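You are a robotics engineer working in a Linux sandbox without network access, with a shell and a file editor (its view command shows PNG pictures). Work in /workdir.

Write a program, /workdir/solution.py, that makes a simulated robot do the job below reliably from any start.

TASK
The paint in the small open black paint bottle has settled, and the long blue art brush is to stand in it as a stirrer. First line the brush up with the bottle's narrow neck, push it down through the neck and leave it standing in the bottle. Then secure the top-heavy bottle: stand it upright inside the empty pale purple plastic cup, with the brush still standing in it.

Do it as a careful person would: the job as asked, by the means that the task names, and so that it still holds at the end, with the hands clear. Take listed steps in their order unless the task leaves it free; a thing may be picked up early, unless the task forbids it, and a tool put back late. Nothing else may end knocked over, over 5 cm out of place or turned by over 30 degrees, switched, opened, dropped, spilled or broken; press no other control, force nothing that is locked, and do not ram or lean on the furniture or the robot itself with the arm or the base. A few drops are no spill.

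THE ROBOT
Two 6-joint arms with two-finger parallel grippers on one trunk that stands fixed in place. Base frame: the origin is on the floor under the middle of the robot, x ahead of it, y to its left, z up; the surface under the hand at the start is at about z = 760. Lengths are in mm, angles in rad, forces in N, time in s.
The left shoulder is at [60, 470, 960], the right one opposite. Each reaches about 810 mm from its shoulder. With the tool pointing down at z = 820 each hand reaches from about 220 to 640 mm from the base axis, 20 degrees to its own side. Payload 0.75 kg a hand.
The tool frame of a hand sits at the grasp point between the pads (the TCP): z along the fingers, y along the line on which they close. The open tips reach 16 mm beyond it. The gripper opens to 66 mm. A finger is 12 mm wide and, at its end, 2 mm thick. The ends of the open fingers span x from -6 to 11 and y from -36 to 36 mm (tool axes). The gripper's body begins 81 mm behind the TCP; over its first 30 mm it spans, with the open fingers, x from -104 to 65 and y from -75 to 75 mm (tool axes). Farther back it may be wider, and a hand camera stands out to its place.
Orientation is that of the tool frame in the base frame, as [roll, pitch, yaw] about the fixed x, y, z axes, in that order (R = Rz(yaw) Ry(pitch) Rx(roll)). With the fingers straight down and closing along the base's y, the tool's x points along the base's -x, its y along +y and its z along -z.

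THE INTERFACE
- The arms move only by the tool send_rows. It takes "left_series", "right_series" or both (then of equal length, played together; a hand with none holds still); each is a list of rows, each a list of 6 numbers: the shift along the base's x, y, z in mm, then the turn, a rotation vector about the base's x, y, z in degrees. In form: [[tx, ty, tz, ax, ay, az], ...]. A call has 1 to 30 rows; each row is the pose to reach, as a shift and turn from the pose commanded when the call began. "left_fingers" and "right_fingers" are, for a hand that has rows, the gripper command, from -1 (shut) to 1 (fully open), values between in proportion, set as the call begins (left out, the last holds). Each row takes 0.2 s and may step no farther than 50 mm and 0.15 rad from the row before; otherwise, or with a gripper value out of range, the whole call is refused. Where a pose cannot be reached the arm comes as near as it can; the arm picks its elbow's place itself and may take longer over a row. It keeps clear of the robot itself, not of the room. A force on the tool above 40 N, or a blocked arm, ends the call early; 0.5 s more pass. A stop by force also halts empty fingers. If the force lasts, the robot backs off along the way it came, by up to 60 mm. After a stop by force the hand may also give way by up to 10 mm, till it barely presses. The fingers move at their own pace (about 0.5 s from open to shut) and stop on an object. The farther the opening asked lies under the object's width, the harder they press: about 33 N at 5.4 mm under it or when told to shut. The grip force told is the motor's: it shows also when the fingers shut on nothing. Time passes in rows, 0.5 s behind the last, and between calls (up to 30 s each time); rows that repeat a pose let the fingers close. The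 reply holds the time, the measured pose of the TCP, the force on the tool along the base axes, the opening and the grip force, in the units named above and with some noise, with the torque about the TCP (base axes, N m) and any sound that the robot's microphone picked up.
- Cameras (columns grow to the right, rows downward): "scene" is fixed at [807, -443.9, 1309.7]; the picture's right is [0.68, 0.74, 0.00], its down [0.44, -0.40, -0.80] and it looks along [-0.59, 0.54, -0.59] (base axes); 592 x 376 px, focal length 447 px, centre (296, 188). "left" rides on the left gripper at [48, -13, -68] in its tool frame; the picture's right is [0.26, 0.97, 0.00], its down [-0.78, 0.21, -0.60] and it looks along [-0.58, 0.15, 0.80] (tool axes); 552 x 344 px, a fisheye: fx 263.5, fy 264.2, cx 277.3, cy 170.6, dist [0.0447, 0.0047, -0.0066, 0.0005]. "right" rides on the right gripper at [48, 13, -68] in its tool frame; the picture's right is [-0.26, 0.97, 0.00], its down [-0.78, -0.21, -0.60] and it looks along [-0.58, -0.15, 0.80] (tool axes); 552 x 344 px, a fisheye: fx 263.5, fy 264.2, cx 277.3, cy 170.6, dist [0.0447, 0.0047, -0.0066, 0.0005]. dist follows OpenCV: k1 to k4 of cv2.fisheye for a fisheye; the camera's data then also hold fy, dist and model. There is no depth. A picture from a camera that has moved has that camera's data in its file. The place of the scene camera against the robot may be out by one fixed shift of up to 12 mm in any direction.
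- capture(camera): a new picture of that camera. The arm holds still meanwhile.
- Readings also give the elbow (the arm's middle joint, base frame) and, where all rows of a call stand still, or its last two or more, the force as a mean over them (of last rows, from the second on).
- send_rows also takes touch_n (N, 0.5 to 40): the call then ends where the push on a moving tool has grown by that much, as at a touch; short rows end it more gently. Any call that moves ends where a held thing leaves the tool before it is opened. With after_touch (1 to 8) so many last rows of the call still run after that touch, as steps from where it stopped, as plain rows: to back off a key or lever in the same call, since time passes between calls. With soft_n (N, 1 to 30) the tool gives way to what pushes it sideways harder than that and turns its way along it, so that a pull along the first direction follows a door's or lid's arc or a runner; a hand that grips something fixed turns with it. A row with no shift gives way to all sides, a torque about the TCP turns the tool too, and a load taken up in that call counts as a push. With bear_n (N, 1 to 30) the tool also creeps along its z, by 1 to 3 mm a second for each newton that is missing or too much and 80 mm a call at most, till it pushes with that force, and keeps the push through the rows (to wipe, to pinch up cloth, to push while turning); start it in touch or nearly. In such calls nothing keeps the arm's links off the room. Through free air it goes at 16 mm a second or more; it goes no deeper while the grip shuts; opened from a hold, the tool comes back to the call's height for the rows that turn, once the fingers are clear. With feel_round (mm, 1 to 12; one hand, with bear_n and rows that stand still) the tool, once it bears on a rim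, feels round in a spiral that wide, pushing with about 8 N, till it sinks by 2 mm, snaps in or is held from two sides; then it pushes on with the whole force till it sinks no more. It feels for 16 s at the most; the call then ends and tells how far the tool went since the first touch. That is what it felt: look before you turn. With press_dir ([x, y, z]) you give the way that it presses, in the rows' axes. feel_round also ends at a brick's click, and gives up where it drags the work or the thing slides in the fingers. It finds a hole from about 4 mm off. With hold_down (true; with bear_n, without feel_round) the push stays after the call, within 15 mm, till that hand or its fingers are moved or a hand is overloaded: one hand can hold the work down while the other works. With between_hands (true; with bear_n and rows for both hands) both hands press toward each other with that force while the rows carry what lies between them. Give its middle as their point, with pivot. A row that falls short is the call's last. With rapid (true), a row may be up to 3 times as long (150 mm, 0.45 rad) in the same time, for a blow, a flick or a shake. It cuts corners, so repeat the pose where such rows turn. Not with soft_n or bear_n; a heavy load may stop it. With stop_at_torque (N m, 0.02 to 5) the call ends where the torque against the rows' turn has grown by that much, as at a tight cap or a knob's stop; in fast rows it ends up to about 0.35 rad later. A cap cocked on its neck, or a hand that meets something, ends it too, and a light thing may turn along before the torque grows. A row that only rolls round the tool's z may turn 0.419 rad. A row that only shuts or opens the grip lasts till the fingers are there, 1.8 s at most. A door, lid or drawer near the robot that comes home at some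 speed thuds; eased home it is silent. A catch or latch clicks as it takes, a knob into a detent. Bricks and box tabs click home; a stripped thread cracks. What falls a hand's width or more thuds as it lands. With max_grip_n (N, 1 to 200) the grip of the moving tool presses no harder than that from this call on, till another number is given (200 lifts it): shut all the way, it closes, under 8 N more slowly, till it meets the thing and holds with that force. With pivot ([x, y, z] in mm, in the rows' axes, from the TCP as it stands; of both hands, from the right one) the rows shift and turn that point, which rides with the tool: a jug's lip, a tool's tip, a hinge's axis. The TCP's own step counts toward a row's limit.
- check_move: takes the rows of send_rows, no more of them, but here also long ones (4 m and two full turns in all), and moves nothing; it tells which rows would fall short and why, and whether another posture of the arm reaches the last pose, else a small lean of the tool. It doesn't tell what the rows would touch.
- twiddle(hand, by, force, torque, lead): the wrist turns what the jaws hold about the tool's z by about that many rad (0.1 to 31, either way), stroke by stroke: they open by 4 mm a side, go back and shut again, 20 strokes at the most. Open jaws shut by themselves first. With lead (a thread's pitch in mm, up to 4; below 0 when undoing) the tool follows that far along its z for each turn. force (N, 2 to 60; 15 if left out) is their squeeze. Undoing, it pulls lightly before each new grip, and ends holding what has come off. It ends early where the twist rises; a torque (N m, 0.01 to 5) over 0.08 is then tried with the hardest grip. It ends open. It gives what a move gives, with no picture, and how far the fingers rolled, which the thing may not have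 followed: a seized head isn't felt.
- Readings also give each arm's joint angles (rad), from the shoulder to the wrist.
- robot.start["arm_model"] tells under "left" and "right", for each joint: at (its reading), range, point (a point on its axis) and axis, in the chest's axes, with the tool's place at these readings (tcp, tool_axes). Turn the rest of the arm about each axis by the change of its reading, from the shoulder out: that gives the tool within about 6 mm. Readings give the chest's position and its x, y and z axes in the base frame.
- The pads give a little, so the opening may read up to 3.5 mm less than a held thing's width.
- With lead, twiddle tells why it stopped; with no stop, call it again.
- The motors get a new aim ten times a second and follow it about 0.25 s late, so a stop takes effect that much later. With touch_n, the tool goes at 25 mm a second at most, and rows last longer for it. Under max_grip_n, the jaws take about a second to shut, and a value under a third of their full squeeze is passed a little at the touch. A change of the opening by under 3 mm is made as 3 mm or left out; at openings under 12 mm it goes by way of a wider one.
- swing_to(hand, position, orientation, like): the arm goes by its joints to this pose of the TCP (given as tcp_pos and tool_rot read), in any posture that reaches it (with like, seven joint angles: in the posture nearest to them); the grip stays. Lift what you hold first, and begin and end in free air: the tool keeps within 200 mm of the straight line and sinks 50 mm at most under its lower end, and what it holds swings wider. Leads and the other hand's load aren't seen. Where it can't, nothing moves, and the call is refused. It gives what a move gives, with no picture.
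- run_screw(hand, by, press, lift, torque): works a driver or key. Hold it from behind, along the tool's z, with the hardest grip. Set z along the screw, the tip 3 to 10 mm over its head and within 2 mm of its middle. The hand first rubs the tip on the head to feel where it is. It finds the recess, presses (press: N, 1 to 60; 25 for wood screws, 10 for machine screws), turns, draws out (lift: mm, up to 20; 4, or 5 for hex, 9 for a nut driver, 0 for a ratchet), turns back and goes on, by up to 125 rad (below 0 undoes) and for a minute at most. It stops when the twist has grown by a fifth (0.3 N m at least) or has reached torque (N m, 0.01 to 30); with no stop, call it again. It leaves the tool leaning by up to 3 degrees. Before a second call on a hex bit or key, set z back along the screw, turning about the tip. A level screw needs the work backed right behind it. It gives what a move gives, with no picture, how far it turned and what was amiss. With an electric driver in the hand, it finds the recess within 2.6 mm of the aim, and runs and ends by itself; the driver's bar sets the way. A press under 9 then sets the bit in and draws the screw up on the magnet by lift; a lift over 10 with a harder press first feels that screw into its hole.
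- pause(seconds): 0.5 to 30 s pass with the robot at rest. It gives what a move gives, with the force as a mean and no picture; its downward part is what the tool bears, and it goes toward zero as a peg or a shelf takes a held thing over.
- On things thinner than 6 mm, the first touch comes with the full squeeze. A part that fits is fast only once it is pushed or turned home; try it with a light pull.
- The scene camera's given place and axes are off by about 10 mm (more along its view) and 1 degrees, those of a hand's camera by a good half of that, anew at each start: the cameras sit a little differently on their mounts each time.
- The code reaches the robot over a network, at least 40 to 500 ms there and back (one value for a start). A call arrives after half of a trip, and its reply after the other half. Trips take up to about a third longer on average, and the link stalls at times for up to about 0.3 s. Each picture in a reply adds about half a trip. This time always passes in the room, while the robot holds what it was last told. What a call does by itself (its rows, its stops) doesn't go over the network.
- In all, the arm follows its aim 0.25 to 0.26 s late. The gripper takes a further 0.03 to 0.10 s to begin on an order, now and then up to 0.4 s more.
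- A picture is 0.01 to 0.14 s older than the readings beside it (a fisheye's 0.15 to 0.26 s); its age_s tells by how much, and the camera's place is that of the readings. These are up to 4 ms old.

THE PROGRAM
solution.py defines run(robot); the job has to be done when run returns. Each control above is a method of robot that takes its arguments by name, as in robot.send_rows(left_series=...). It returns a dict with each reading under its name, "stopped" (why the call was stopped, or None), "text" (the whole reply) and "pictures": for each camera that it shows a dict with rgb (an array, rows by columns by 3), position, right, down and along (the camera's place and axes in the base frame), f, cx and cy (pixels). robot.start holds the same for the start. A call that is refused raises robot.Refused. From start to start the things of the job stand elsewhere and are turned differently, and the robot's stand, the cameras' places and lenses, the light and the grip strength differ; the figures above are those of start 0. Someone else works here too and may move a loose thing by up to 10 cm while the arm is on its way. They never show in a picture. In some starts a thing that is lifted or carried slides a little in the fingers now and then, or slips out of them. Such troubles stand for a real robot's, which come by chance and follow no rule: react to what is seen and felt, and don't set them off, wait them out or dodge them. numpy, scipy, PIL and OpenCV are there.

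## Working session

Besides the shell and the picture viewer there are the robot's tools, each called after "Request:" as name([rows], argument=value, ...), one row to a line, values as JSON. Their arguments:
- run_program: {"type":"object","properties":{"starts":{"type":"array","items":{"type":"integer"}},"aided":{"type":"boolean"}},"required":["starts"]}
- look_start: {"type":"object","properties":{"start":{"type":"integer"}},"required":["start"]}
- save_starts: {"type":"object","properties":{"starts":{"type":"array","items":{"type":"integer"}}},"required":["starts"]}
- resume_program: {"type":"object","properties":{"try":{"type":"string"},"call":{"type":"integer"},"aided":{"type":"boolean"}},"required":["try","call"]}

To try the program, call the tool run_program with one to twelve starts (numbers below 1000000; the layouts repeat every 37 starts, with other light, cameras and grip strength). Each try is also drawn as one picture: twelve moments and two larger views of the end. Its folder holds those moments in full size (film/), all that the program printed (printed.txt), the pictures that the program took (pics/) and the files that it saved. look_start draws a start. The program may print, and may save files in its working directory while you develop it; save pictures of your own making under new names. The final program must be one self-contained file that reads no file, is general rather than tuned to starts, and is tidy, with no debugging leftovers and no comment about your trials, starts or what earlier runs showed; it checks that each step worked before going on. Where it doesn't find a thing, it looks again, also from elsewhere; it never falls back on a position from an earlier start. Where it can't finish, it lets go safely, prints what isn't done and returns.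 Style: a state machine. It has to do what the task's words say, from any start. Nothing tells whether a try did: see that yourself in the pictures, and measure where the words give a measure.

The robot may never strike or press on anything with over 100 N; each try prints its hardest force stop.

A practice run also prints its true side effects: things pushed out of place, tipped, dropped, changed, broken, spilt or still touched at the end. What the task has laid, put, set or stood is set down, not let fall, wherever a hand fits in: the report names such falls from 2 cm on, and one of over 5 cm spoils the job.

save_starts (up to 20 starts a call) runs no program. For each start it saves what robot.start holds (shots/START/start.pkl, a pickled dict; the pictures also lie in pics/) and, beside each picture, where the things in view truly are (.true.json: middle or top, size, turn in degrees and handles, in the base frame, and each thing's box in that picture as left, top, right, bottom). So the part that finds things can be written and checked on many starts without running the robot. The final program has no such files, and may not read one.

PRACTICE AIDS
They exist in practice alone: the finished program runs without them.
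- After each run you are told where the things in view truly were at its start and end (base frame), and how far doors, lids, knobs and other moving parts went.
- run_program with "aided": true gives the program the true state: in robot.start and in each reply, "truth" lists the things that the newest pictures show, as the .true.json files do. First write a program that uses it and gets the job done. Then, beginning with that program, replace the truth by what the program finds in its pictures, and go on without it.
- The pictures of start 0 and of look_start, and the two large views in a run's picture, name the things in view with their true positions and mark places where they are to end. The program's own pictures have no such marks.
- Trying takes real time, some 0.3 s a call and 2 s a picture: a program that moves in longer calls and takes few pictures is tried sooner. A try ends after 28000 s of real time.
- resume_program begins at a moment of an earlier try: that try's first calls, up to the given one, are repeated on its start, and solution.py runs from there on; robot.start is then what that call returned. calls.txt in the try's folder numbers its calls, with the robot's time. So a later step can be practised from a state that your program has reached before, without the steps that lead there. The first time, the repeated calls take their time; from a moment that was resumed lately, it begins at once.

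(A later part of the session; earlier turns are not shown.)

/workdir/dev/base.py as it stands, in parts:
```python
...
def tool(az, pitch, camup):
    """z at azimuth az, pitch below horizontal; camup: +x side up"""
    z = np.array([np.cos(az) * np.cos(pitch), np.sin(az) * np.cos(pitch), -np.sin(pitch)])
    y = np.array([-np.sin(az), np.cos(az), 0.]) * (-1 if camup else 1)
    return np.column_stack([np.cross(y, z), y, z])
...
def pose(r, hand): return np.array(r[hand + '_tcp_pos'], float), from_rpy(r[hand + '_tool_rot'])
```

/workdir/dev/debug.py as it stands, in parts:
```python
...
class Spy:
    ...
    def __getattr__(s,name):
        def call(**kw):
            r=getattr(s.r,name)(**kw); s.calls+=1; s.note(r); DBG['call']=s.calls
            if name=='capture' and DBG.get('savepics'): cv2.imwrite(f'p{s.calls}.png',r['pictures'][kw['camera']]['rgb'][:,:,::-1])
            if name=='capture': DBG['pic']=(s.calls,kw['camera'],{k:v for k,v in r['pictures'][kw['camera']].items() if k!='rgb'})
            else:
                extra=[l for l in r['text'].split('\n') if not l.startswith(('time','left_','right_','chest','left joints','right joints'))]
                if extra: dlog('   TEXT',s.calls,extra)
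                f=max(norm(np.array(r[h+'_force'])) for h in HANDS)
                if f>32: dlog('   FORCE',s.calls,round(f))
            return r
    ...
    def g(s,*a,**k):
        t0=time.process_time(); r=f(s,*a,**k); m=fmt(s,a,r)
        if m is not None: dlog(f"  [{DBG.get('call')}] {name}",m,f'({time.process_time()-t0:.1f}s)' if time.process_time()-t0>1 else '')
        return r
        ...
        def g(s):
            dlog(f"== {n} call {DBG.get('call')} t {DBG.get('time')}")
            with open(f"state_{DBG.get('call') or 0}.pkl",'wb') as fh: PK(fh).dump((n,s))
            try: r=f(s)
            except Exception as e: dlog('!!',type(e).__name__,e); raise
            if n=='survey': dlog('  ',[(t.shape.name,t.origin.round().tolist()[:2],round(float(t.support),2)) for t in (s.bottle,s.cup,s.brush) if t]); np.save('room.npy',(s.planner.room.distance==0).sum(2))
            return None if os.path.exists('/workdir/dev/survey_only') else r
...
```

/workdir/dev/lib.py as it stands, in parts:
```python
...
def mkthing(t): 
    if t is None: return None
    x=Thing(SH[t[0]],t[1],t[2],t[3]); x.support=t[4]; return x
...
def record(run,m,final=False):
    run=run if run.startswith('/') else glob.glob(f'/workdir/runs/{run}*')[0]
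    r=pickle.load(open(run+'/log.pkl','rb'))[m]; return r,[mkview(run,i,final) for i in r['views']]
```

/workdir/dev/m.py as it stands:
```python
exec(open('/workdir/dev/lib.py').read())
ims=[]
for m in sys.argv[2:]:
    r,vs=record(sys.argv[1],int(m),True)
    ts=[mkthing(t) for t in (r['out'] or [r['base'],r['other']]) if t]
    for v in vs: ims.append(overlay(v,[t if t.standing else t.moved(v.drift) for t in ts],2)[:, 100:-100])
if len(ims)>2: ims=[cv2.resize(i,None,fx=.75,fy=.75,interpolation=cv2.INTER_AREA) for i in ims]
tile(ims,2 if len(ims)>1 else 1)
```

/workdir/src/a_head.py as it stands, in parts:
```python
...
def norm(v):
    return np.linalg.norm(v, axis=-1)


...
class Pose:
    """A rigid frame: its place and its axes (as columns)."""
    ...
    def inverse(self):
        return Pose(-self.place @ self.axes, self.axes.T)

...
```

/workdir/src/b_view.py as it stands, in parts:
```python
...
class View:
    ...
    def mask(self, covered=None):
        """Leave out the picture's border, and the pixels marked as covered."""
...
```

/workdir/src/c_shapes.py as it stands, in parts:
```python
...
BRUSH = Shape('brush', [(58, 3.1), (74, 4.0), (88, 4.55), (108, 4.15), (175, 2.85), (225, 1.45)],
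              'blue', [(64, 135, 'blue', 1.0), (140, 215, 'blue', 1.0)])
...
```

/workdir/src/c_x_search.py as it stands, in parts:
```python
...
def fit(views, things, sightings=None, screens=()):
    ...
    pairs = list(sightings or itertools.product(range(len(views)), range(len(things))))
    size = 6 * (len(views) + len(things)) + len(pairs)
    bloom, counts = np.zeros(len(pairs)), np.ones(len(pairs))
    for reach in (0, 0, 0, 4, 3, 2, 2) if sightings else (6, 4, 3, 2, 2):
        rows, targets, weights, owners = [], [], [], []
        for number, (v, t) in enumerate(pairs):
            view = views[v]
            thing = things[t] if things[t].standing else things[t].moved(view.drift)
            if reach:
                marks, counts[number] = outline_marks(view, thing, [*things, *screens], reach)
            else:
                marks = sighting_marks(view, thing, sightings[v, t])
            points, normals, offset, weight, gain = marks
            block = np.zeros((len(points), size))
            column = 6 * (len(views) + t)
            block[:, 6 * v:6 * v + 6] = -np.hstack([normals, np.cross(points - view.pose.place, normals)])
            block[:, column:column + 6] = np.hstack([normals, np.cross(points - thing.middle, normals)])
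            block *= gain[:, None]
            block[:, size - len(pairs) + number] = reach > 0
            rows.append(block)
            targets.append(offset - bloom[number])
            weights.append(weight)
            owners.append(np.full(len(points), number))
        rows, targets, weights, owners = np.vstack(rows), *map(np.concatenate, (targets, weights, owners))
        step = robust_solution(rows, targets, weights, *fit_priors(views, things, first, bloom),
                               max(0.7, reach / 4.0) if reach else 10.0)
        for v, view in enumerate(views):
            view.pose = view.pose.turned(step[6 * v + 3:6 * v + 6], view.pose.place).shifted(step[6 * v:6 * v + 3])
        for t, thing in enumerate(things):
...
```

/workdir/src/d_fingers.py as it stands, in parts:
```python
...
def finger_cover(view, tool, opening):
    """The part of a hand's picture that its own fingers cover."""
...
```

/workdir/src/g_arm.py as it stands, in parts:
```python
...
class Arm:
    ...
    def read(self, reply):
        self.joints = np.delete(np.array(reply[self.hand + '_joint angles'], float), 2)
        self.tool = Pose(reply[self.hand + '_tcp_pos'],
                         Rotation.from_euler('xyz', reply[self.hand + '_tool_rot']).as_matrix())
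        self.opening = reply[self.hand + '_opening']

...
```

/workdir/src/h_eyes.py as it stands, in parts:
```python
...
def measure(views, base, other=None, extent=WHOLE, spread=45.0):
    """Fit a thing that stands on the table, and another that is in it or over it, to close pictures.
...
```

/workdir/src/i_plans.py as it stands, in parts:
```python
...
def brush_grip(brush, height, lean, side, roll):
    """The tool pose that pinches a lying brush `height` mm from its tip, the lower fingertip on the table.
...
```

```bash
cd /workdir && dev/w 024 2>&1 | cut -c1-170 | head -150
```

```text
#### 024_start1
  pick_brush  [31] brush_pick 8 right [156.0, 0.0, 1.0, 0.0] 
  pick_brush  M1 [38] FAILED the brush is not where it was expected
  pick_brush !! Setback the brush is not where it was expected
  pick_brush  [83] brush_pick 24 right [143.0, 0.0, 1.0, 0.0] 
  pick_brush  FORCE 96 32
   down 5.1   down 5.3   down -0.7  lift_bottle  [155] bottle_carry 38 left [-0.35, 0.35, -1.4] 
   down -1.1
#### 024_start11
  pick_brush  [31] brush_pick 44 right [156.0, 0.0, 1.0, -0.15] 
   down 3.7   down 3.0   down -0.6  lift_bottle  [103] bottle_carry 22 left [-0.35, 0.35, -0.52] 
   down -1.8
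#### 024_start4
  pick_brush  [31] brush_pick 131 right [170.0, 0.0, 1.0, 0.15] 
   down 1.8   down 0.6  pick_brush  TEXT 52 ['stops so far: 1, the hardest at 40 N', 'stopped in row 1 (right hand): the force on the tool passed its limit at 40 N (the r
  pick_brush !! Setback the right arm was stopped: stopped in row 1 (right hand): the force on the tool passed its limit at 40 N (the readings are from after the s
  recover  TEXT 53 ['stops so far: 1, the hardest at 40 N']
  recover  TEXT 54 ['stops so far: 1, the hardest at 40 N']
  recover  TEXT 55 ['stops so far: 1, the hardest at 40 N']
  recover  TEXT 56 ['stops so far: 1, the hardest at 40 N']
  survey  TEXT 57 ['stops so far: 1, the hardest at 40 N']
  survey  TEXT 58 ['stops so far: 1, the hardest at 40 N']
  survey  TEXT 59 ['stops so far: 1, the hardest at 40 N']
  survey  TEXT 61 ['stops so far: 1, the hardest at 40 N']
  survey  TEXT 63 ['stops so far: 1, the hardest at 40 N']
  survey  TEXT 64 ['stops so far: 1, the hardest at 40 N']
  survey  TEXT 65 ['stops so far: 1, the hardest at 40 N']
  survey  TEXT 67 ['stops so far: 1, the hardest at 40 N']
  survey  TEXT 69 ['stops so far: 1, the hardest at 40 N']
  survey  TEXT 70 ['stops so far: 1, the hardest at 40 N']
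  survey  TEXT 71 ['stops so far: 1, the hardest at 40 N']
  survey  TEXT 73 ['stops so far: 1, the hardest at 40 N']
  survey  TEXT 75 ['stops so far: 1, the hardest at 40 N']
  survey  TEXT 76 ['stops so far: 1, the hardest at 40 N']
  survey  TEXT 77 ['stops so far: 1, the hardest at 40 N']
  survey  TEXT 78 ['stops so far: 1, the hardest at 40 N']
  survey  TEXT 79 ['stops so far: 1, the hardest at 40 N']
  survey  TEXT 81 ['stops so far: 1, the hardest at 40 N']
  survey  TEXT 83 ['stops so far: 1, the hardest at 40 N']
  survey  TEXT 84 ['stops so far: 1, the hardest at 40 N']
  survey  TEXT 85 ['stops so far: 1, the hardest at 40 N']
  survey  TEXT 87 ['stops so far: 1, the hardest at 40 N']
  survey  TEXT 89 ['stops so far: 1, the hardest at 40 N']
  survey  TEXT 90 ['stops so far: 1, the hardest at 40 N']
  survey  TEXT 91 ['stops so far: 1, the hardest at 40 N']
  survey  TEXT 93 ['stops so far: 1, the hardest at 40 N']
  survey  TEXT 95 ['stops so far: 1, the hardest at 40 N']
  survey  TEXT 96 ['stops so far: 1, the hardest at 40 N']
  pick_brush  [97] brush_pick 142 right [170.0, 0.0, -1.0, 0.15] 
  pick_brush  TEXT 98 ['stops so far: 1, the hardest at 40 N']
  pick_brush  TEXT 99 ['stops so far: 1, the hardest at 40 N']
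  pick_brush  TEXT 100 ['stops so far: 1, the hardest at 40 N']
  pick_brush  TEXT 102 ['stops so far: 1, the hardest at 40 N']
  pick_brush  TEXT 103 ['stops so far: 1, the hardest at 40 N']
  pick_brush  TEXT 105 ['stops so far: 1, the hardest at 40 N']
  pick_brush  TEXT 106 ['stops so far: 1, the hardest at 40 N']
  pick_brush  TEXT 108 ['stops so far: 1, the hardest at 40 N']
  pick_brush  TEXT 109 ['stops so far: 1, the hardest at 40 N']
  pick_brush  [109] move r to [471.4 -94. 766.2] err [ 6. -2.6 10.6] 
   down 14.6  pick_brush  TEXT 110 ['stops so far: 1, the hardest at 40 N']
  pick_brush  TEXT 111 ['stops so far: 1, the hardest at 40 N']
  pick_brush  TEXT 112 ['stops so far: 1, the hardest at 40 N']
  pick_brush  [112] move r to [471.4 -94. 766.2] err [ 5.8 -3.2 9.1] 
   down 13.1  pick_brush  TEXT 113 ['stops so far: 1, the hardest at 40 N']
  pick_brush  TEXT 114 ['stops so far: 1, the hardest at 40 N']
  pick_brush  TEXT 115 ['stops so far: 1, the hardest at 40 N']
  lay_brush_down  TEXT 116 ['stops so far: 1, the hardest at 40 N']
  lay_brush_down  TEXT 117 ['stops so far: 1, the hardest at 40 N']
  lay_brush_down  TEXT 118 ['stops so far: 1, the hardest at 40 N']
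  lay_brush_down  TEXT 119 ['stops so far: 1, the hardest at 40 N']
  lay_brush_down  TEXT 120 ['stops so far: 1, the hardest at 40 N']
  lay_brush_down  TEXT 121 ['stops so far: 1, the hardest at 40 N']
  lay_brush_down  TEXT 122 ['stops so far: 1, the hardest at 40 N']
  lay_brush_down  TEXT 123 ['stops so far: 1, the hardest at 40 N']
  lay_brush_down  TEXT 124 ['stops so far: 1, the hardest at 40 N']
  lay_brush_down  TEXT 125 ['stops so far: 1, the hardest at 40 N']
  lay_brush_down  TEXT 126 ['stops so far: 1, the hardest at 40 N']
  lay_brush_down  TEXT 127 ['stops so far: 1, the hardest at 40 N']
  lay_brush_down  TEXT 128 ['stops so far: 1, the hardest at 40 N']
  lay_brush_down  TEXT 129 ['stops so far: 1, the hardest at 40 N']
   down 0.3  lay_brush_down  TEXT 130 ['stops so far: 1, the hardest at 40 N']
  lay_brush_down  TEXT 131 ['stops so far: 1, the hardest at 40 N']
  lay_brush_down  TEXT 132 ['stops so far: 1, the hardest at 40 N']
  lay_brush_down  TEXT 133 ['stops so far: 1, the hardest at 40 N']
  recover  TEXT 134 ['stops so far: 1, the hardest at 40 N']
  recover  TEXT 135 ['stops so far: 1, the hardest at 40 N']
  survey  TEXT 136 ['stops so far: 1, the hardest at 40 N']
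  survey  TEXT 137 ['stops so far: 1, the hardest at 40 N']
  survey  TEXT 138 ['stops so far: 1, the hardest at 40 N']
  survey  TEXT 140 ['stops so far: 1, the hardest at 40 N']
  survey  TEXT 142 ['stops so far: 1, the hardest at 40 N']
  survey  TEXT 143 ['stops so far: 1, the hardest at 40 N']
  survey  TEXT 144 ['stops so far: 1, the hardest at 40 N']
  survey  TEXT 146 ['stops so far: 1, the hardest at 40 N']
  survey  TEXT 148 ['stops so far: 1, the hardest at 40 N']
  survey  TEXT 149 ['stops so far: 1, the hardest at 40 N']
  survey  TEXT 150 ['stops so far: 1, the hardest at 40 N']
  survey  TEXT 152 ['stops so far: 1, the hardest at 40 N']
  survey  TEXT 154 ['stops so far: 1, the hardest at 40 N']
  survey  TEXT 155 ['stops so far: 1, the hardest at 40 N']
  survey  TEXT 156 ['stops so far: 1, the hardest at 40 N']
  survey  TEXT 157 ['stops so far: 1, the hardest at 40 N']
  survey  TEXT 158 ['stops so far: 1, the hardest at 40 N']
  survey  TEXT 160 ['stops so far: 1, the hardest at 40 N']
  survey  TEXT 162 ['stops so far: 1, the hardest at 40 N']
  survey  TEXT 163 ['stops so far: 1, the hardest at 40 N']
  survey  TEXT 164 ['stops so far: 1, the hardest at 40 N']
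  survey  TEXT 166 ['stops so far: 1, the hardest at 40 N']
  survey  TEXT 168 ['stops so far: 1, the hardest at 40 N']
  survey  TEXT 169 ['stops so far: 1, the hardest at 40 N']
  survey  TEXT 170 ['stops so far: 1, the hardest at 40 N']
  survey  TEXT 172 ['stops so far: 1, the hardest at 40 N']
  survey  TEXT 174 ['stops so far: 1, the hardest at 40 N']
  survey  TEXT 175 ['stops so far: 1, the hardest at 40 N']
  pick_brush  [176] brush_pick 147 right [170.0, 0.0, -1.0, 0.15] 
  pick_brush  TEXT 177 ['stops so far: 1, the hardest at 40 N']
  pick_brush  TEXT 178 ['stops so far: 1, the hardest at 40 N']
  pick_brush  TEXT 179 ['stops so far: 1, the hardest at 40 N']
  pick_brush  TEXT 181 ['stops so far: 1, the hardest at 40 N']
  pick_brush  TEXT 182 ['stops so far: 1, the hardest at 40 N']
  pick_brush  TEXT 184 ['stops so far: 1, the hardest at 40 N']
  pick_brush  TEXT 185 ['stops so far: 1, the hardest at 40 N']
  pick_brush  TEXT 187 ['stops so far: 1, the hardest at 40 N']
  pick_brush  FORCE 187 33
   down 11.4  pick_brush  TEXT 188 ['stops so far: 1, the hardest at 40 N']
  pick_brush  TEXT 189 ['stops so far: 1, the hardest at 40 N']
  pick_brush  TEXT 190 ['stops so far: 1, the hardest at 40 N']
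   down 9.9  pick_brush  TEXT 191 ['stops so far: 1, the hardest at 40 N']
  pick_brush  TEXT 192 ['stops so far: 1, the hardest at 40 N']
  pick_brush  TEXT 193 ['stops so far: 1, the hardest at 40 N']
  lay_brush_down  TEXT 194 ['stops so far: 1, the hardest at 40 N']
  lay_brush_down  TEXT 195 ['stops so far: 1, the hardest at 40 N']
  lay_brush_down  TEXT 196 ['stops so far: 1, the hardest at 40 N']
  lay_brush_down  TEXT 197 ['stops so far: 1, the hardest at 40 N']
  lay_brush_down  TEXT 198 ['stops so far: 1, the hardest at 40 N']
  lay_brush_down  TEXT 199 ['stops so far: 1, the hardest at 40 N']
  lay_brush_down  TEXT 200 ['stops so far: 1, the hardest at 40 N']
  lay_brush_down  TEXT 201 ['stops so far: 1, the hardest at 40 N']
  lay_brush_down  TEXT 202 ['stops so far: 1, the hardest at 40 N']
  lay_brush_down  TEXT 203 ['stops so far: 1, the hardest at 40 N']
  lay_brush_down  TEXT 204 ['stops so far: 1, the hardest at 40 N']
  lay_brush_down  TEXT 205 ['stops so far: 1, the hardest at 40 N']
  lay_brush_down  TEXT 206 ['stops so far: 1, the hardest at 40 N']
  lay_brush_down  TEXT 207 ['stops so far: 1, the hardest at 40 N']
   down 0.0  lay_brush_down  TEXT 208 ['stops so far: 1, the hardest at 40 N']
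  lay_brush_down  TEXT 209 ['stops so far: 1, the hardest at 40 N']
  lay_brush_down  TEXT 210 ['stops so far: 1, the hardest at 40 N']
  lay_brush_down  TEXT 211 ['stops so far: 1, the hardest at 40 N']
  recover  TEXT 212 ['stops so far: 1, the hardest at 40 N']
  recover  TEXT 213 ['stops so far: 1, the hardest at 40 N']
```

```bash
cd /workdir && sed -i "s/'chest','left joints'/'chest','stops so far','left joints'/" dev/debug.py && sed -i "s/^L=open(sys.argv\[1\]+'\/debug.txt').read().split('\\\\n');/L=[l for l in open(sys.argv[1]+'\/debug.txt').read().split('\\\\n') if not re.search(r\"\\\\['stops so far[^']*'\\\\]\",l)];/" dev/w && sed -i "s/hand err|^==/hand err|stops so far|^==/" dev/s && dev/w 024_start[4689] | cut -c1-140 | grep -v TEXT
```

```text
#### 024_start4
  pick_brush  [31] brush_pick 131 right [170.0, 0.0, 1.0, 0.15] 
  pick_brush !! Setback the right arm was stopped: stopped in row 1 (right hand): the force on the tool passed its limit at 40 N (the readin
  pick_brush  [97] brush_pick 142 right [170.0, 0.0, -1.0, 0.15] 
  pick_brush  [109] move r to [471.4 -94. 766.2] err [ 6. -2.6 10.6] 
   down 14.6  pick_brush  [112] move r to [471.4 -94. 766.2] err [ 5.8 -3.2 9.1] 
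   down 13.1   down 0.3  pick_brush  [176] brush_pick 147 right [170.0, 0.0, -1.0, 0.15] 
  pick_brush  FORCE 187 33
   down 11.4   down 9.9   down 0.0  pick_brush  [254] brush_pick 152 right [170.0, 0.0, -1.0, 0.15] 
   down 10.9   down 9.7   down 0.1  pick_brush  [334] brush_pick 140 right [170.0, 0.0, -1.0, 0.15] 
   down 9.0   down 7.6   down -0.2  pick_brush  [413] brush_pick 143 right [170.0, 0.0, -1.0, 0.15] 
  pick_brush  FORCE 425 35
   down 8.9   down 7.7   down 0.1  pick_brush  [494] brush_pick 149 right [170.0, 0.0, -1.0, 0.15] 
   down 11.3   down 9.9   down 0.2  pick_brush  [573] brush_pick 138 right [170.0, 0.0, -1.0, 0.15] 
   down 9.4   down 8.1   down -0.2  pick_brush  [653] brush_pick 141 right [170.0, 0.0, -1.0, 0.15] 
  pick_brush !! Setback the right arm was stopped: stopped in row 1 (right hand): the force on the tool passed its limit at 40 N (the readin
  pick_brush  [727] brush_pick 153 right [156.0, 0.0, 1.0, 0.3] 
   down 2.1   down -0.2   down -0.2  pick_brush  [823] brush_pick 157 right [156.0, 0.0, 1.0, 0.3] 
   down 2.9   down 0.4  lay_brush_down  [846] swing r [ 75 64 124 -10 96 172] at [489.4 -85. 900.3] err [ 1.8 4.2 15.7] 
   down -0.2  pick_brush  [920] brush_pick 163 right [156.0, 0.0, 1.0, 0.3] 
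  shift_bottle  [920] bottle_shift 149 [513.7 89. 760. ] (6.0s)
   down 1.2  pick_brush  [1003] brush_pick 80 right [143.0, 0.0, 1.0, 0.3] 
   down 3.0   down 0.6   down -2.7  lift_bottle  [1077] bottle_carry 16 left [-1.57, 0.35, -2.09] 
   down -1.7
#### 024_start6
  pick_brush  [31] brush_pick 16 right [143.0, 0.0, 1.0, 0.0] 
  pick_brush  M1 [38] FAILED the brush is not where it was expected
  pick_brush !! Setback the brush is not where it was expected
  pick_brush  [83] brush_pick 36 right [143.0, 0.0, 1.0, -0.15] 
  pick_brush !! Setback the right arm was stopped: stopped in row 1 (right hand): the force on the tool passed its limit at 40 N (the readin
  survey  FORCE 144 32
  pick_brush  [158] brush_pick 53 right [156.0, -0.26, 1.0, -0.15] 
  pick_brush  FORCE 170 39
   down 7.9   down 6.8   down -4.6  lift_bottle  [223] bottle_carry 14 left [-1.75, 0.35, -1.92] 
   down -2.7
#### 024_start8
  pick_brush  [31] brush_pick 11 right [156.0, 0.0, 1.0, -0.15] 
  pick_brush  M2 [41] FAILED the brush is not where it was expected
  pick_brush !! Setback the brush is not where it was expected
  pick_brush  [86] brush_pick 44 right [156.0, 0.0, 1.0, -0.15] 
   down 3.2  pick_brush  FORCE 106 36
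  pick_brush !! Setback the right arm was stopped: stopped in row 1 (right hand): the force on the tool passed its limit at 61 N (the readin
  pick_brush  [164] brush_pick 50 right [156.0, 0.21, 1.0, -0.3] 
  pick_brush !! Setback the brush has slipped out of the fingers
  pick_brush  [243] brush_pick 53 right [170.0, 0.0, -1.0, -0.15] 
   down 4.5   down 3.4  line_up  [265] swing r [ 86 53 137 45 27 223] at [ 466.3 42.7 1000. ] err [ 0.4 0.6 16.1] 
   down 0.1  lift_bottle  [313] bottle_carry 38 left [-0.35, 0.35, -1.4] 
  carry_bottle !! Setback the bottle has slipped out of the fingers
  lift_bottle  [402] bottle_carry 51 left [-0.7, 0.21, -1.57] 
  carry_bottle  M27 [437, 441] FAILED the pictures do not agree on the bottle
  carry_bottle !! Setback the pictures do not agree on the bottle
  carry_bottle  M29 [478, 482] cup 0.42 bottle 0.76 offset [ 2.7 0.4 85.2] tilt [2.5 2.6]
   down 0.6
#### 024_start9
  pick_brush  [31] brush_pick inf None 0 
  shift_bottle  [31] bottle_shift 327 [394.1 228.1 760. ] (3.4s)
   down 2.1  pick_brush  [88] brush_pick 113 right [170.0, 0.0, 1.0, 0.0] 
  pick_brush  M4 [95] FAILED the brush is not where it was expected
  pick_brush !! Setback the brush is not where it was expected
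  pick_brush  [140] brush_pick 132 right [170.0, 0.0, 1.0, 0.15] 
  pick_brush !! Setback the right arm was stopped: stopped in row 1 (right hand): the force on the tool passed its limit at 55 N (the readin
  pick_brush  [218] brush_pick 155 right [143.0, 0.21, 1.0, 0.3] 
  pick_brush  FORCE 233 34
   down 2.1   down -0.3   down -0.2  pick_brush  [317] brush_pick 145 right [143.0, 0.21, 1.0, 0.3] 
  pick_brush  FORCE 332 40
   down 1.7   down -0.6   down -0.1  pick_brush  [415] brush_pick 157 right [143.0, 0.21, 1.0, 0.3] 
  pick_brush  [417] swing r [ 58 -49 201 -133 20 -91] at [ 411. -285.4 1285. ] err [-11.3 -7. 16.2] 
   down 1.6   down -0.6   down -0.5  pick_brush  [514] brush_pick 145 right [143.0, 0.21, 1.0, 0.3] 
   down 1.6   down -0.7   down 0.1  pick_brush  [613] brush_pick 158 right [170.0, 0.0, 1.0, -0.15] 
   down -0.8   down -1.7  line_up  [641] swing r [ 102 92 68 -149 -38 148] at [ 395.7 213.2 1099.3] err [-0.4 -3.1 15.3] 
  line_up  [641] swing r [ 102 92 68 -149 -38 148] at [ 395.7 213.2 1099.3] err [-0.4 -3.1 15.3] 
  line_up  [641] swing r [ 102 92 68 -149 -38 148] at [ 395.7 213.2 1099.3] err [-0.4 -3.1 15.3] 
  line_up  [641] swing r [ 102 92 68 -149 -38 148] at [ 395.7 213.2 1099.3] err [-0.4 -3.1 15.3] 
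   down -2.5  lift_bottle  [692] bottle_carry 99 left [0.0, 0.35, -1.05] 
   down 1.0
```

```bash
cd /workdir && for r in 4 6 8 9; do echo "## $r"; grep -v "\['stops so far[^']*'\]" runs/024_start$r/debug.txt | grep -m1 -B16 'Setback the right arm was stopped' | sed -E 's/ +/ /g' | cut -c1-120 | grep -v TEXT; done; ls runs/024_start8; sed -n 100,110p runs/024_start8/calls.txt
```

```text
## 4
 [36] move r to [ 477.8 -115. 817.8] err [-1.1 0.8 -0.9] 
 M1 [38] brush [382.4 29.2 764.7] sup 0.92 hand err [ 0. 0. -0.2] [-0.2 -0.1 -0. ]
 [39] move r to [ 477.4 -114.7 788.4] err [ 0.8 1. -0.1] 
 M2 [41] brush [380.3 30.4 764.7] sup 0.99 hand err [ 0. -0. -1.3] [-0.3 -0.2 -0. ]
 [42] move r to [ 478.4 -112.3 778.9] err [0.2 0.2 1. ] 
 [43] move r to [ 478.4 -112.3 775.4] err [0.2 0.7 1.4] 
 [44] move r to [ 478.4 -112.3 771.9] err [0.6 0.9 4.8] 
 [45] move r to [ 478.4 -112.3 768.4] err [1. 1. 8.3] 
 [45] press_down 1.8 
 [47] set_fingers r 16.0 -> 16.1 
 [48] move r to [ 478.4 -112.3 778.9] err [-1. -0.7 -2.4] 
 [49] move r to [ 478.4 -112.3 775.4] err [0.6 0.2 0.4] 
 [50] move r to [ 478.4 -112.3 771.9] err [1.8 1.5 3.5] 
 [51] move r to [ 478.4 -112.3 768.4] err [1.8 1.3 7.1] 
 [51] press_down 0.6 
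!! Setback the right arm was stopped: stopped in row 1 (right hand): the force on the tool passed its limit at 40 N (the
## 6
 [84] set_fingers r 32.0 -> 31.7 
 [85] swing r [ 67 42 165 -16 100 -43] at [ 432.2 -207.9 868.3] err [ 0.2 -0.5 1. ] 
 M2 [87] brush [ 411. -281.2 764.7] sup 0.98 hand err [ 0.1 -0.2 3.8] [-1.2 0.4 -0. ]
 [88] move r to [ 457.6 -143.4 818.9] err [ 1. -0.6 -1. ] 
 M3 [90] brush [ 412.1 -282.6 764.7] sup 0.98 hand err [-0. 0. 0.5] [-0.1 0. -0. ]
 [91] move r to [ 462.8 -145.8 788.7] err [ 0.2 0.5 -0.4] 
 M4 [93] brush [ 414.5 -280.4 764.7] sup 0.96 hand err [-0. -0. 1.] [-0.2 0.1 -0. ]
 [94] move r to [ 467.3 -144. 776.9] err [0.3 1.5 2.7] 
 [95] move r to [ 467.3 -144. 773.4] err [0.7 1.6 6. ] 
 [95] press_down 6.5 
 [97] set_fingers r 16.0 -> 15.8 
 [98] move r to [ 467.3 -144. 776.9] err [0.6 1.5 1.2] 
 [99] move r to [ 467.3 -144. 773.4] err [0.9 1.4 4.6] 
 [100] move r to [ 467.3 -144. 769.9] err [1.3 1.2 7.8] 
 [100] press_down 4.8 
!! Setback the right arm was stopped: stopped in row 1 (right hand): the force on the tool passed its limit at 40 N (the
## 8
 M4 [93] brush [ 463.6 -364.4 764.7] sup 0.99 hand err [ 0. 0. -0.] [ 0.1 -0. 0. ]
 [94] move r to [ 469. -206.3 792.1] err [ 2.2 -0. 0.6] 
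 M5 [96] brush [ 465. -363.4 764.7] sup 0.98 hand err [-0. -0. 1.2] [ 0.2 -0. 0. ]
 [97] move r to [ 473.3 -204.5 786.6] err [1.5 1.1 0.1] 
 [98] move r to [ 473.3 -204.5 780.2] err [ 1.4 1.1 -0.1] 
 [99] move r to [ 473.3 -204.5 776.7] err [1.1 1. 2.9] 
 [100] move r to [ 473.3 -204.5 773.2] err [1.2 1.1 6.2] 
 [100] press_down 3.2 
 [102] set_fingers r 16.0 -> 16.4 
 [103] move r to [ 473.3 -204.5 780.2] err [1.2 2.3 0.3] 
 [104] move r to [ 473.3 -204.5 776.7] err [-0.4 0.5 2. ] 
 [105] move r to [ 473.3 -204.5 773.2] err [0.3 0.7 4.9] 
 FORCE 106 36
 [106] move r to [ 473.3 -204.5 769.7] err [0.8 0.6 8.2] 
 [106] press_down 1.7 
!! Setback the right arm was stopped: stopped in row 1 (right hand): the force on the tool passed its limit at 61 N (the
## 9
 [145] move r to [ 401.6 -195.2 815.1] err [0.6 1.2 0.3] 
 M6 [147] brush [266.7 -79.6 764.7] sup 0.87 hand err [ 0. -0. -2.8] [-0.2 -0.2 0. ]
 [148] move r to [ 403.4 -186.8 788.2] err [1.1 0.8 0.8] 
 M7 [150] brush [265.7 -78.8 764.7] sup 0.90 hand err [ 0. -0. -5.] [-0.5 -0.6 0. ]
 [151] move r to [ 403.4 -184. 782.4] err [0.6 0.4 0.9] 
 [152] move r to [ 403.4 -184. 778.9] err [1.4 1.3 0.8] 
 [153] move r to [ 403.4 -184. 775.4] err [1.7 1.3 4.3] 
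 [154] move r to [ 403.4 -184. 771.9] err [1.9 1.4 7.8] 
 [154] press_down 1.3 
 [156] set_fingers r 16.0 -> 15.5 
 [157] move r to [ 403.4 -184. 782.4] err [2.3 2. 2.8] 
 [158] move r to [ 403.4 -184. 778.9] err [0.2 0.2 2. ] 
 [159] move r to [ 403.4 -184. 775.4] err [0. 0.2 3. ] 
 [160] move r to [ 403.4 -184. 771.9] err [0.5 0.6 6.5] 
 [160] press_down 0.0 
!! Setback the right arm was stopped: stopped in row 1 (right hand): the force on the tool passed its limit at 55 N (the
calls.txt
debug.txt
film
film.png
log.pkl
pics
printed.txt
room.npy
roomviews.pkl
solution.py
state_0.pkl
state_107.pkl
state_111.pkl
state_164.pkl
state_185.pkl
state_189.pkl
state_243.pkl
state_264.pkl
state_286.pkl
state_309.pkl
state_31.pkl
state_313.pkl
state_333.pkl
state_334.pkl
state_338.pkl
state_394.pkl
state_402.pkl
state_41.pkl
state_429.pkl
state_441.pkl
state_442.pkl
state_45.pkl
state_463.pkl
state_497.pkl
state_513.pkl
state_518.pkl
state_86.pkl
100 122.6 s send_rows
101 123.7 s send_rows
102 125.3 s send_rows
103 126.5 s send_rows
104 127.8 s send_rows
105 129.0 s send_rows
106 130.4 s send_rows
107 131.3 s send_rows
108 132.9 s send_rows
109 135.9 s send_rows
110 137.0 s send_rows
```

```bash
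cd /workdir && grep -v "\['stops so far[^']*'\]" runs/024_start4/debug.txt | sed -n '/\[97\] brush_pick/,/== lay_brush/p' | sed -E 's/ +/ /g' | cut -c1-130 | head -24; grep -v "\['stops so far[^']*'\]" runs/024_start8/debug.txt | sed -n '/== lift_bottle call 313/,/== survey/p' | sed -E 's/ +/ /g' | cut -c1-400 | head -30;  grep -v "\['stops so far[^']*'\]" runs/024_start8/debug.txt | sed -n '/== survey call 338/,$p' | grep -E '^==|  M[0-9]|true|\(.bottle|!!|set_fingers . 0.0 -> [1-9]' | sed -E 's/ +/ /g' | cut -c1-200; python dev/m.py 024_start4 3 4 5
```

```text
 [97] brush_pick 142 right [170.0, 0.0, -1.0, 0.15] 
 [98] set_fingers r 32.0 -> 31.9 
 [99] swing r [ 67 63 129 -2 107 -147] at [ 482.7 -140.3 866.9] err [-0.1 -1. -0.2] 
 M3 [101] brush [385.3 22.4 764.7] sup 0.86 hand err [-0.1 0.3 9.7] [-1. -1.1 -0.1]
 [102] move r to [ 477.3 -118.9 813. ] err [ 0.5 -0.8 0.5] 
 M4 [104] brush [381. 28.8 764.7] sup 0.93 hand err [ 0. -0. 1.6] [ 0.3 0.2 -0. ]
 [105] move r to [ 476.8 -108.7 781.7] err [ 2.2 -0.6 -1.3] 
 M5 [107] brush [374.4 42.3 764.6] sup 0.87 hand err [ 0. -0. 4.6] [1. 0.7 0. ]
 [108] move r to [471.4 -94. 774.3] err [ 5.8 -3.1 2.5] 
 [109] move r to [471.4 -94. 766.2] err [ 6. -2.6 10.6] 
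 [109] press_down 14.6 
 [111] set_fingers r 16.0 -> 15.8 
 [112] move r to [471.4 -94. 766.2] err [ 5.8 -3.2 9.1] 
 [112] press_down 13.1 
 [113] set_fingers r 0.0 -> 4.3 
 [114] move r to [476.4 -95. 904.5] err [-4.8 4.8 0. ] 
== line_up call 115 t 156.4
== lay_brush_down call 115 t 156.4
== lift_bottle call 313 t 396.2
 [313] bottle_carry 38 left [-0.35, 0.35, -1.4] 
 [314] swing r [ 78 -18 151 21 -10 218] at [ 405.5 -136.1 1407.7] err [-3.9 -3.6 5. ] 
 [315] swing r [ 17 -37 178 0 173 17] at [ 299.6 -430.3 1114.9] err [-0.4 -0.3 4.9] 
 [317] set_fingers l 50.0 -> 49.9 
 [318] swing l [ 76 -6 121 102 127 -193] at [ 242.3 72.7 1323.5] err [-1.9 4.3 4.7] 
 [319] swing l [115 17 232 140 -64 -83] at [334.3 147.2 895.5] err [ 0.8 -0.1 1.3] 
 M16 [321] bottle [423.8 98.2 760. ] sup 0.93 hand err [ 0.1 0.4 -1.6] [ 0.2 -1.1 0.1]
 [322] move l to [382.8 112.9 871.8] err [-1. -2.2 1.1] 
 M17 [324] bottle [420.4 99.8 760. ] sup 0.63 hand err [ 0. -0. 2.2] [-0.9 -0.3 -0. ]
 [325] move l to [418.8 99.9 853.6] err [ 1.4 -0.5 0.5] 
 M18 [327] bottle [420. 101.7 760. ] sup 0.51 hand err [ 0. -0. 1.5] [-0.1 0.2 -0. ]
 [328] move l to [418.4 101.8 852.1] err [1.9 1.2 0.8] 
 [329] move l to [418.4 101.8 852.1] err [-0.5 -0.9 1.9] 
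 [330] move l to [418.4 101.8 852.1] err [0.5 0.8 0.7] 
 M19 [332] bottle [419.6 101.8 760. ] sup 0.58 hand err [ 0. -0. 0.1] [-0.3 0.4 0. ]
 [333] set_fingers l 0.0 -> 16.4 
== carry_bottle call 333 t 424.5
 TEXT 334 ['stops so far: 1, the hardest at 61 N', 'stopped in row 7 (left hand): the held thing left the tool; the commanded pose is now the measured one']
!! Setback the bottle has slipped out of the fingers
== recover call 334 t 426.9
 [335] set_fingers r 65.7 -> 65.7 
 [336] set_fingers l 32.0 -> 31.9 
 [337] move l to [343.1 129.2 934. ] err [ 0.5 0.3 -1.2] 
== survey call 338 t 433.8
== survey call 338 t 433.8
 [('bottle', [433.0, 109.0], 0.79), ('cup', [350.0, -70.0], 0.9), ('brush', [433.0, 109.0], 0.0)]
== check_brush call 394 t 498.4
 M20 [398, 402] bottle [430. 114.7 760. ] sup 0.85 brush [429.2 128.2 762.8] sup 0.97 offset [-0.7 13.4 2.8] tilt [ 0.4 -9. ]
 true centre diff [ 0. -5. 67.] measured [ 0.1 -4.3 65.9] tilts 0 98
== lift_bottle call 402 t 509.3
 M21 [407] bottle [421.7 100.7 760. ] sup 0.91 hand err [0.3 0.2 2.7] [-1.7 -1.8 0.1]
 M22 [410] bottle [425.8 97.1 760. ] sup 0.60 hand err [-0. 0. 1.1] [ 1.1 -0.6 -0. ]
 M23 [414] bottle [421.5 102.6 760. ] sup 0.53 hand err [ 0. -0. 2.2] [-0. -0.3 -0. ]
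 M24 [418] bottle [421.3 102.3 760. ] sup 0.53 hand err [0. 0. 0.2] [ 0.4 -0.3 0. ]
 M25 [423] bottle [421.7 101.9 760. ] sup 0.53 hand err [-0. 0. -0.3] [-0.3 0.1 -0. ]
 M26 [428] bottle [421.6 102.4 760. ] sup 0.53 hand err [ 0. -0. -0.1] [-0. -0. -0.]
 [429] set_fingers l 0.0 -> 17.1 
== carry_bottle call 429 t 542.1
 M27 [437, 441] FAILED the pictures do not agree on the bottle
!! Setback the pictures do not agree on the bottle
== recover call 441 t 561.2
== survey call 442 t 564.6
 [('bottle', [433.0, 109.0], 0.79), ('cup', [354.0, -79.0], 0.76), ('brush', [433.0, 123.0], 0.0)]
== carry_bottle call 463 t 587.9
 M28 [471, 475] cup [368.8 -77.4 760. ] sup 0.71 bottle [349.8 -93.7 862.6] sup 0.71 offset [-19. -16.3 102.6] tilt [1.1 2.1]
 true centre diff [-15. -16. 115.] measured [-18.1 -14.5 114. ] tilts 0 3
 M29 [478, 482] cup [363.5 -79.9 760. ] sup 0.42 bottle [366.3 -79.4 845.2] sup 0.76 offset [ 2.7 0.4 85.2] tilt [2.5 2.6]
 true centre diff [ 1. -1. 98.] measured [ 4.8 2.6 96.6] tilts 0 1
 M30 [485, 489] cup [369.6 -75.4 760. ] sup 0.77 bottle [365.2 -77.3 847.8] sup 0.62 offset [-4.5 -1.9 87.8] tilt [-3.8 -3.2]
 true centre diff [-5. -3. 99.] measured [-7.6 -4.6 99.1] tilts 0 3
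 M31 [493, 497] cup [368.2 -76.1 760. ] sup 0.65 bottle [370.4 -76.4 849.1] sup 0.75 offset [ 2.2 -0.4 89.1] tilt [0.7 0.6]
 true centre diff [ 4. 2. 100.] measured [ 2.7 0.1 100.6] tilts 0 2
== lower_bottle call 497 t 630.5
== check_end call 513 t 654.6
 M32 [514, 518] cup [363.6 -72.9 760. ] sup 0.60 brush [378.4 -67.6 764.8] sup 0.77 offset [14.8 5.3 4.8] tilt [-6.8 -3.9]
 true centre diff [ 0. -4. 82.] measured [ 1.4 -2.3 79.8] tilts 0 99
== finish call 518 t 659.2
```

View /workdir/dev/g.png

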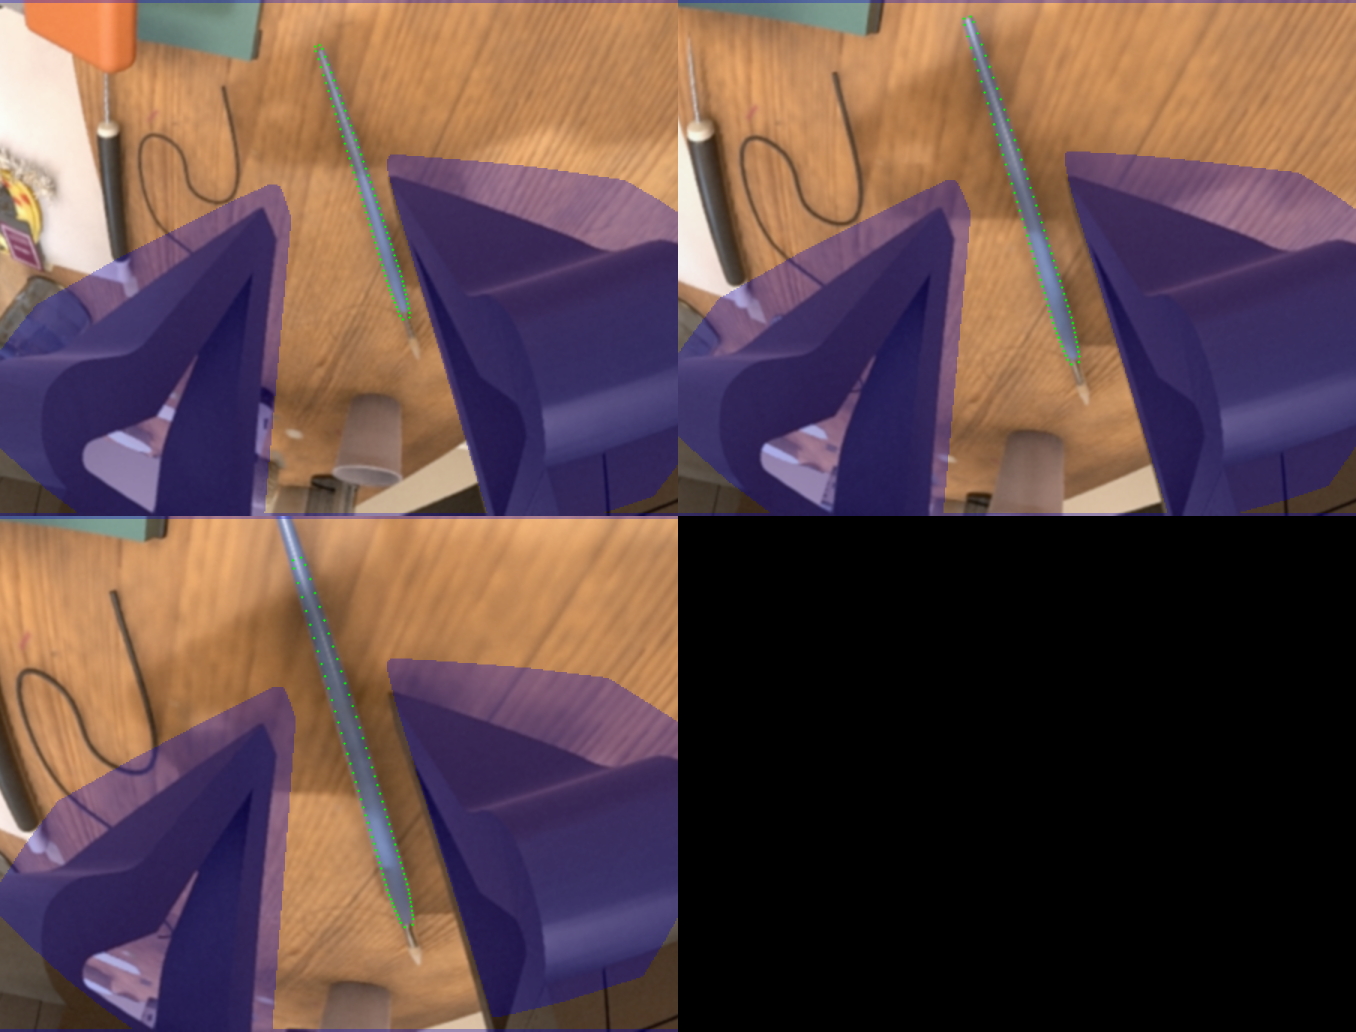

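```bash
cd /workdir && cat > dev/t31.py <<'E'
# replay brush approaches; compare the grip height each look gives with where the fingers really met the table
exec(open('/workdir/dev/lib.py').read())
import re
def cases(pat):
    for run in sorted(glob.glob('/workdir/runs/'+pat)):
        txt=open(run+'/debug.txt').read(); seen=set()
        for blk in txt.split('== pick_brush')[1:]:
            blk=blk.split('\n==')[0]; g=re.search(r'brush_pick \d+ (\w+) (\[.*\])',blk); ms=[int(x) for x in re.findall(r'  M(\d+) \[\d+\] brush',blk)]
            t=re.search(r'move . to \[([^]]*)\] err \[([^]]*)\] \n(?:.*stops so far.*\n)*.*(?:press|touch)_down',blk)
            if g and t and len(ms)>=2 and g[2] not in seen:
                seen.add(g[2]); yield run,ms,eval(g[2]),float(t[1].split()[2])+float(t[2].split()[2])
SL=(float(sys.argv[2]),float(sys.argv[3])); BB=float(sys.argv[4]); E=[]
for run,ms,grip,z in cases(sys.argv[1]):
    err=None; row=[]
    for m in ms:
        r,vs=record(run,m); v=vs[0]
        if err is None: mount=v.tool.inverse()@v.given; th=mkthing(r['base'])
        else:
            v.given=v.pose=v.tool@mount; v.mask(finger_cover(v,v.tool,r['views'][0]['opening']))
            v.pivot,v.slack=v.tool.place+err.place,SL; v.given=v.pose=Pose(v.pivot,err.axes@v.tool.axes)@mount
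        f,=measure([v],th,spread=15. if err else 45.); truly=v.pose@mount.inverse(); err=Pose(truly.place-v.tool.place,truly.axes@v.tool.axes.T)
        row.append(((f.middle-th.middle)@th.axis,z-(brush_grip(f,*grip).place-err.place)[2],f.support)); th=f
    E.append([row[0][1],row[1][1],row[-1][1],row[1][0],row[-1][0]])
    if len(sys.argv)>5: print(run[-11:],grip,' | '.join('along %5.1f dz %5.1f s %.2f'%x for x in row))
E=np.array(E); print('mean',E.mean(0),'sd',E.std(0),'max',np.abs(E).max(0))
E
python dev/t31.py '02[34]*' 2.5 .012 0.2 v; python - <<'E'
s=open('/workdir/src/c_x_search.py').read()
s=s.replace('''            block[:, size - len(pairs) + number] = reach > 0
''','''            if reach:
                girth = norm(np.cross(points - thing.origin, thing.axis))
                block[:, size - len(pairs) + number] = BB * girth * gain if thing.shape is BRUSH else 1.0
''').replace("targets.append(offset - bloom[number])","targets.append(offset - block[:, size - len(pairs):] @ bloom)")
open('/workdir/src/c_x_search.py','w').write(s)
E
for b in 0.1 0.25 0.6; do python dev/t31.py '02[34]*' 2.5 .012 $b; done
```

```text
/023_start0 [143.0, 0.0, 1.0, -0.15] along  -1.7 dz   8.1 s 0.99 | along   1.1 dz   6.9 s 0.99 | along   0.4 dz   5.0 s 0.85
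023_start14 [156.0, 0.42, 1.0, 0.15] along   0.1 dz   0.5 s 0.89 | along   0.1 dz   2.0 s 0.82 | along  -1.3 dz   2.8 s 0.97
023_start16 [170.0, 0.0, 1.0, 0.0] along   0.7 dz   6.7 s 0.99 | along  -0.7 dz   5.1 s 1.00 | along   1.3 dz   4.8 s 0.93
023_start26 [143.0, 0.0, 1.0, 0.15] along   2.3 dz   6.7 s 1.01 | along  -1.3 dz   4.2 s 0.99 | along   0.4 dz   1.7 s 0.96
023_start26 [143.0, 0.0, -1.0, 0.15] along   0.6 dz   0.4 s 0.91 | along  -1.1 dz   1.8 s 0.81 | along  -2.4 dz   1.6 s 0.89
/024_start1 [143.0, 0.0, 1.0, 0.0] along   6.0 dz   5.6 s 1.01 | along   0.0 dz   5.6 s 0.98 | along   1.6 dz   5.1 s 0.98
024_start11 [156.0, 0.0, 1.0, -0.15] along   8.3 dz   4.5 s 0.98 | along  -1.3 dz   3.3 s 0.99 | along   2.2 dz   3.7 s 0.91
/024_start4 [170.0, 0.0, 1.0, 0.15] along   6.4 dz   3.3 s 0.99 | along  -2.3 dz   3.1 s 0.92 | along  -2.2 dz   1.8 s 0.99
/024_start4 [170.0, 0.0, -1.0, 0.15] along  11.0 dz   8.3 s 0.86 | along  -7.7 dz   9.9 s 0.93 | along -14.7 dz  14.6 s 0.87
/024_start4 [156.0, 0.0, 1.0, 0.3] along   1.4 dz   2.5 s 1.01 | along  -3.5 dz   2.4 s 0.99 | along  -0.3 dz   2.1 s 0.98
/024_start4 [143.0, 0.0, 1.0, 0.3] along   1.1 dz   2.6 s 1.00 | along  -3.1 dz   2.8 s 0.99 | along   1.0 dz   3.0 s 0.98
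/024_start6 [143.0, 0.0, 1.0, -0.15] along   6.7 dz   5.0 s 0.98 | along  -0.9 dz   5.5 s 0.98 | along   3.0 dz   6.5 s 0.96
/024_start6 [156.0, -0.26, 1.0, -0.15] along  11.5 dz  15.0 s 0.98 | along   1.8 dz  11.4 s 0.99 | along   0.9 dz   7.9 s 0.92
/024_start8 [156.0, 0.0, 1.0, -0.15] along   3.3 dz   2.1 s 0.99 | along  -1.1 dz   2.1 s 0.99 | along   1.1 dz   3.2 s 0.98
/024_start8 [156.0, 0.21, 1.0, -0.3] along  -8.2 dz   4.2 s 0.96 | along  -0.8 dz   4.3 s 0.99 | along   2.1 dz   6.9 s 0.98
/024_start8 [170.0, 0.0, -1.0, -0.15] along   3.7 dz   6.0 s 0.96 | along -13.3 dz   9.2 s 0.92 | along   7.9 dz   4.5 s 0.82
/024_start9 [170.0, 0.0, 1.0, 0.15] along  11.6 dz   9.1 s 1.00 | along  -2.9 dz   6.3 s 0.87 | along  -1.3 dz   1.3 s 0.90
/024_start9 [143.0, 0.21, 1.0, 0.3] along  12.9 dz   3.1 s 1.01 | along   0.6 dz   2.5 s 0.99 | along   0.8 dz   2.1 s 0.98
/024_start9 [170.0, 0.0, 1.0, -0.15] along   7.5 dz   9.8 s 0.90 | along   0.1 dz   7.1 s 0.86 | along  -6.2 dz  -0.8 s 0.80
mean [ 5.45  5.03  4.1  -1.91 -0.3 ] sd [3.5  2.78 3.26 3.35 4.33] max [14.99 11.42 14.59 13.25 14.73]
mean [ 4.47  4.    4.14 -2.32  0.93] sd [3.55 2.91 3.14 3.05 4.38] max [14.39 12.01 14.1  12.63 13.04]
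mean [ 5.06  5.38  6.31 -1.22  1.04] sd [3.59 3.47 3.97 4.59 7.03] max [11.2  11.83 15.08 17.32 23.95]
mean [ 5.55  6.28  8.   -0.26  1.85] sd [4.29 4.56 5.22 5.16 7.68] max [12.46 14.04 17.41 16.14 24.84]
```

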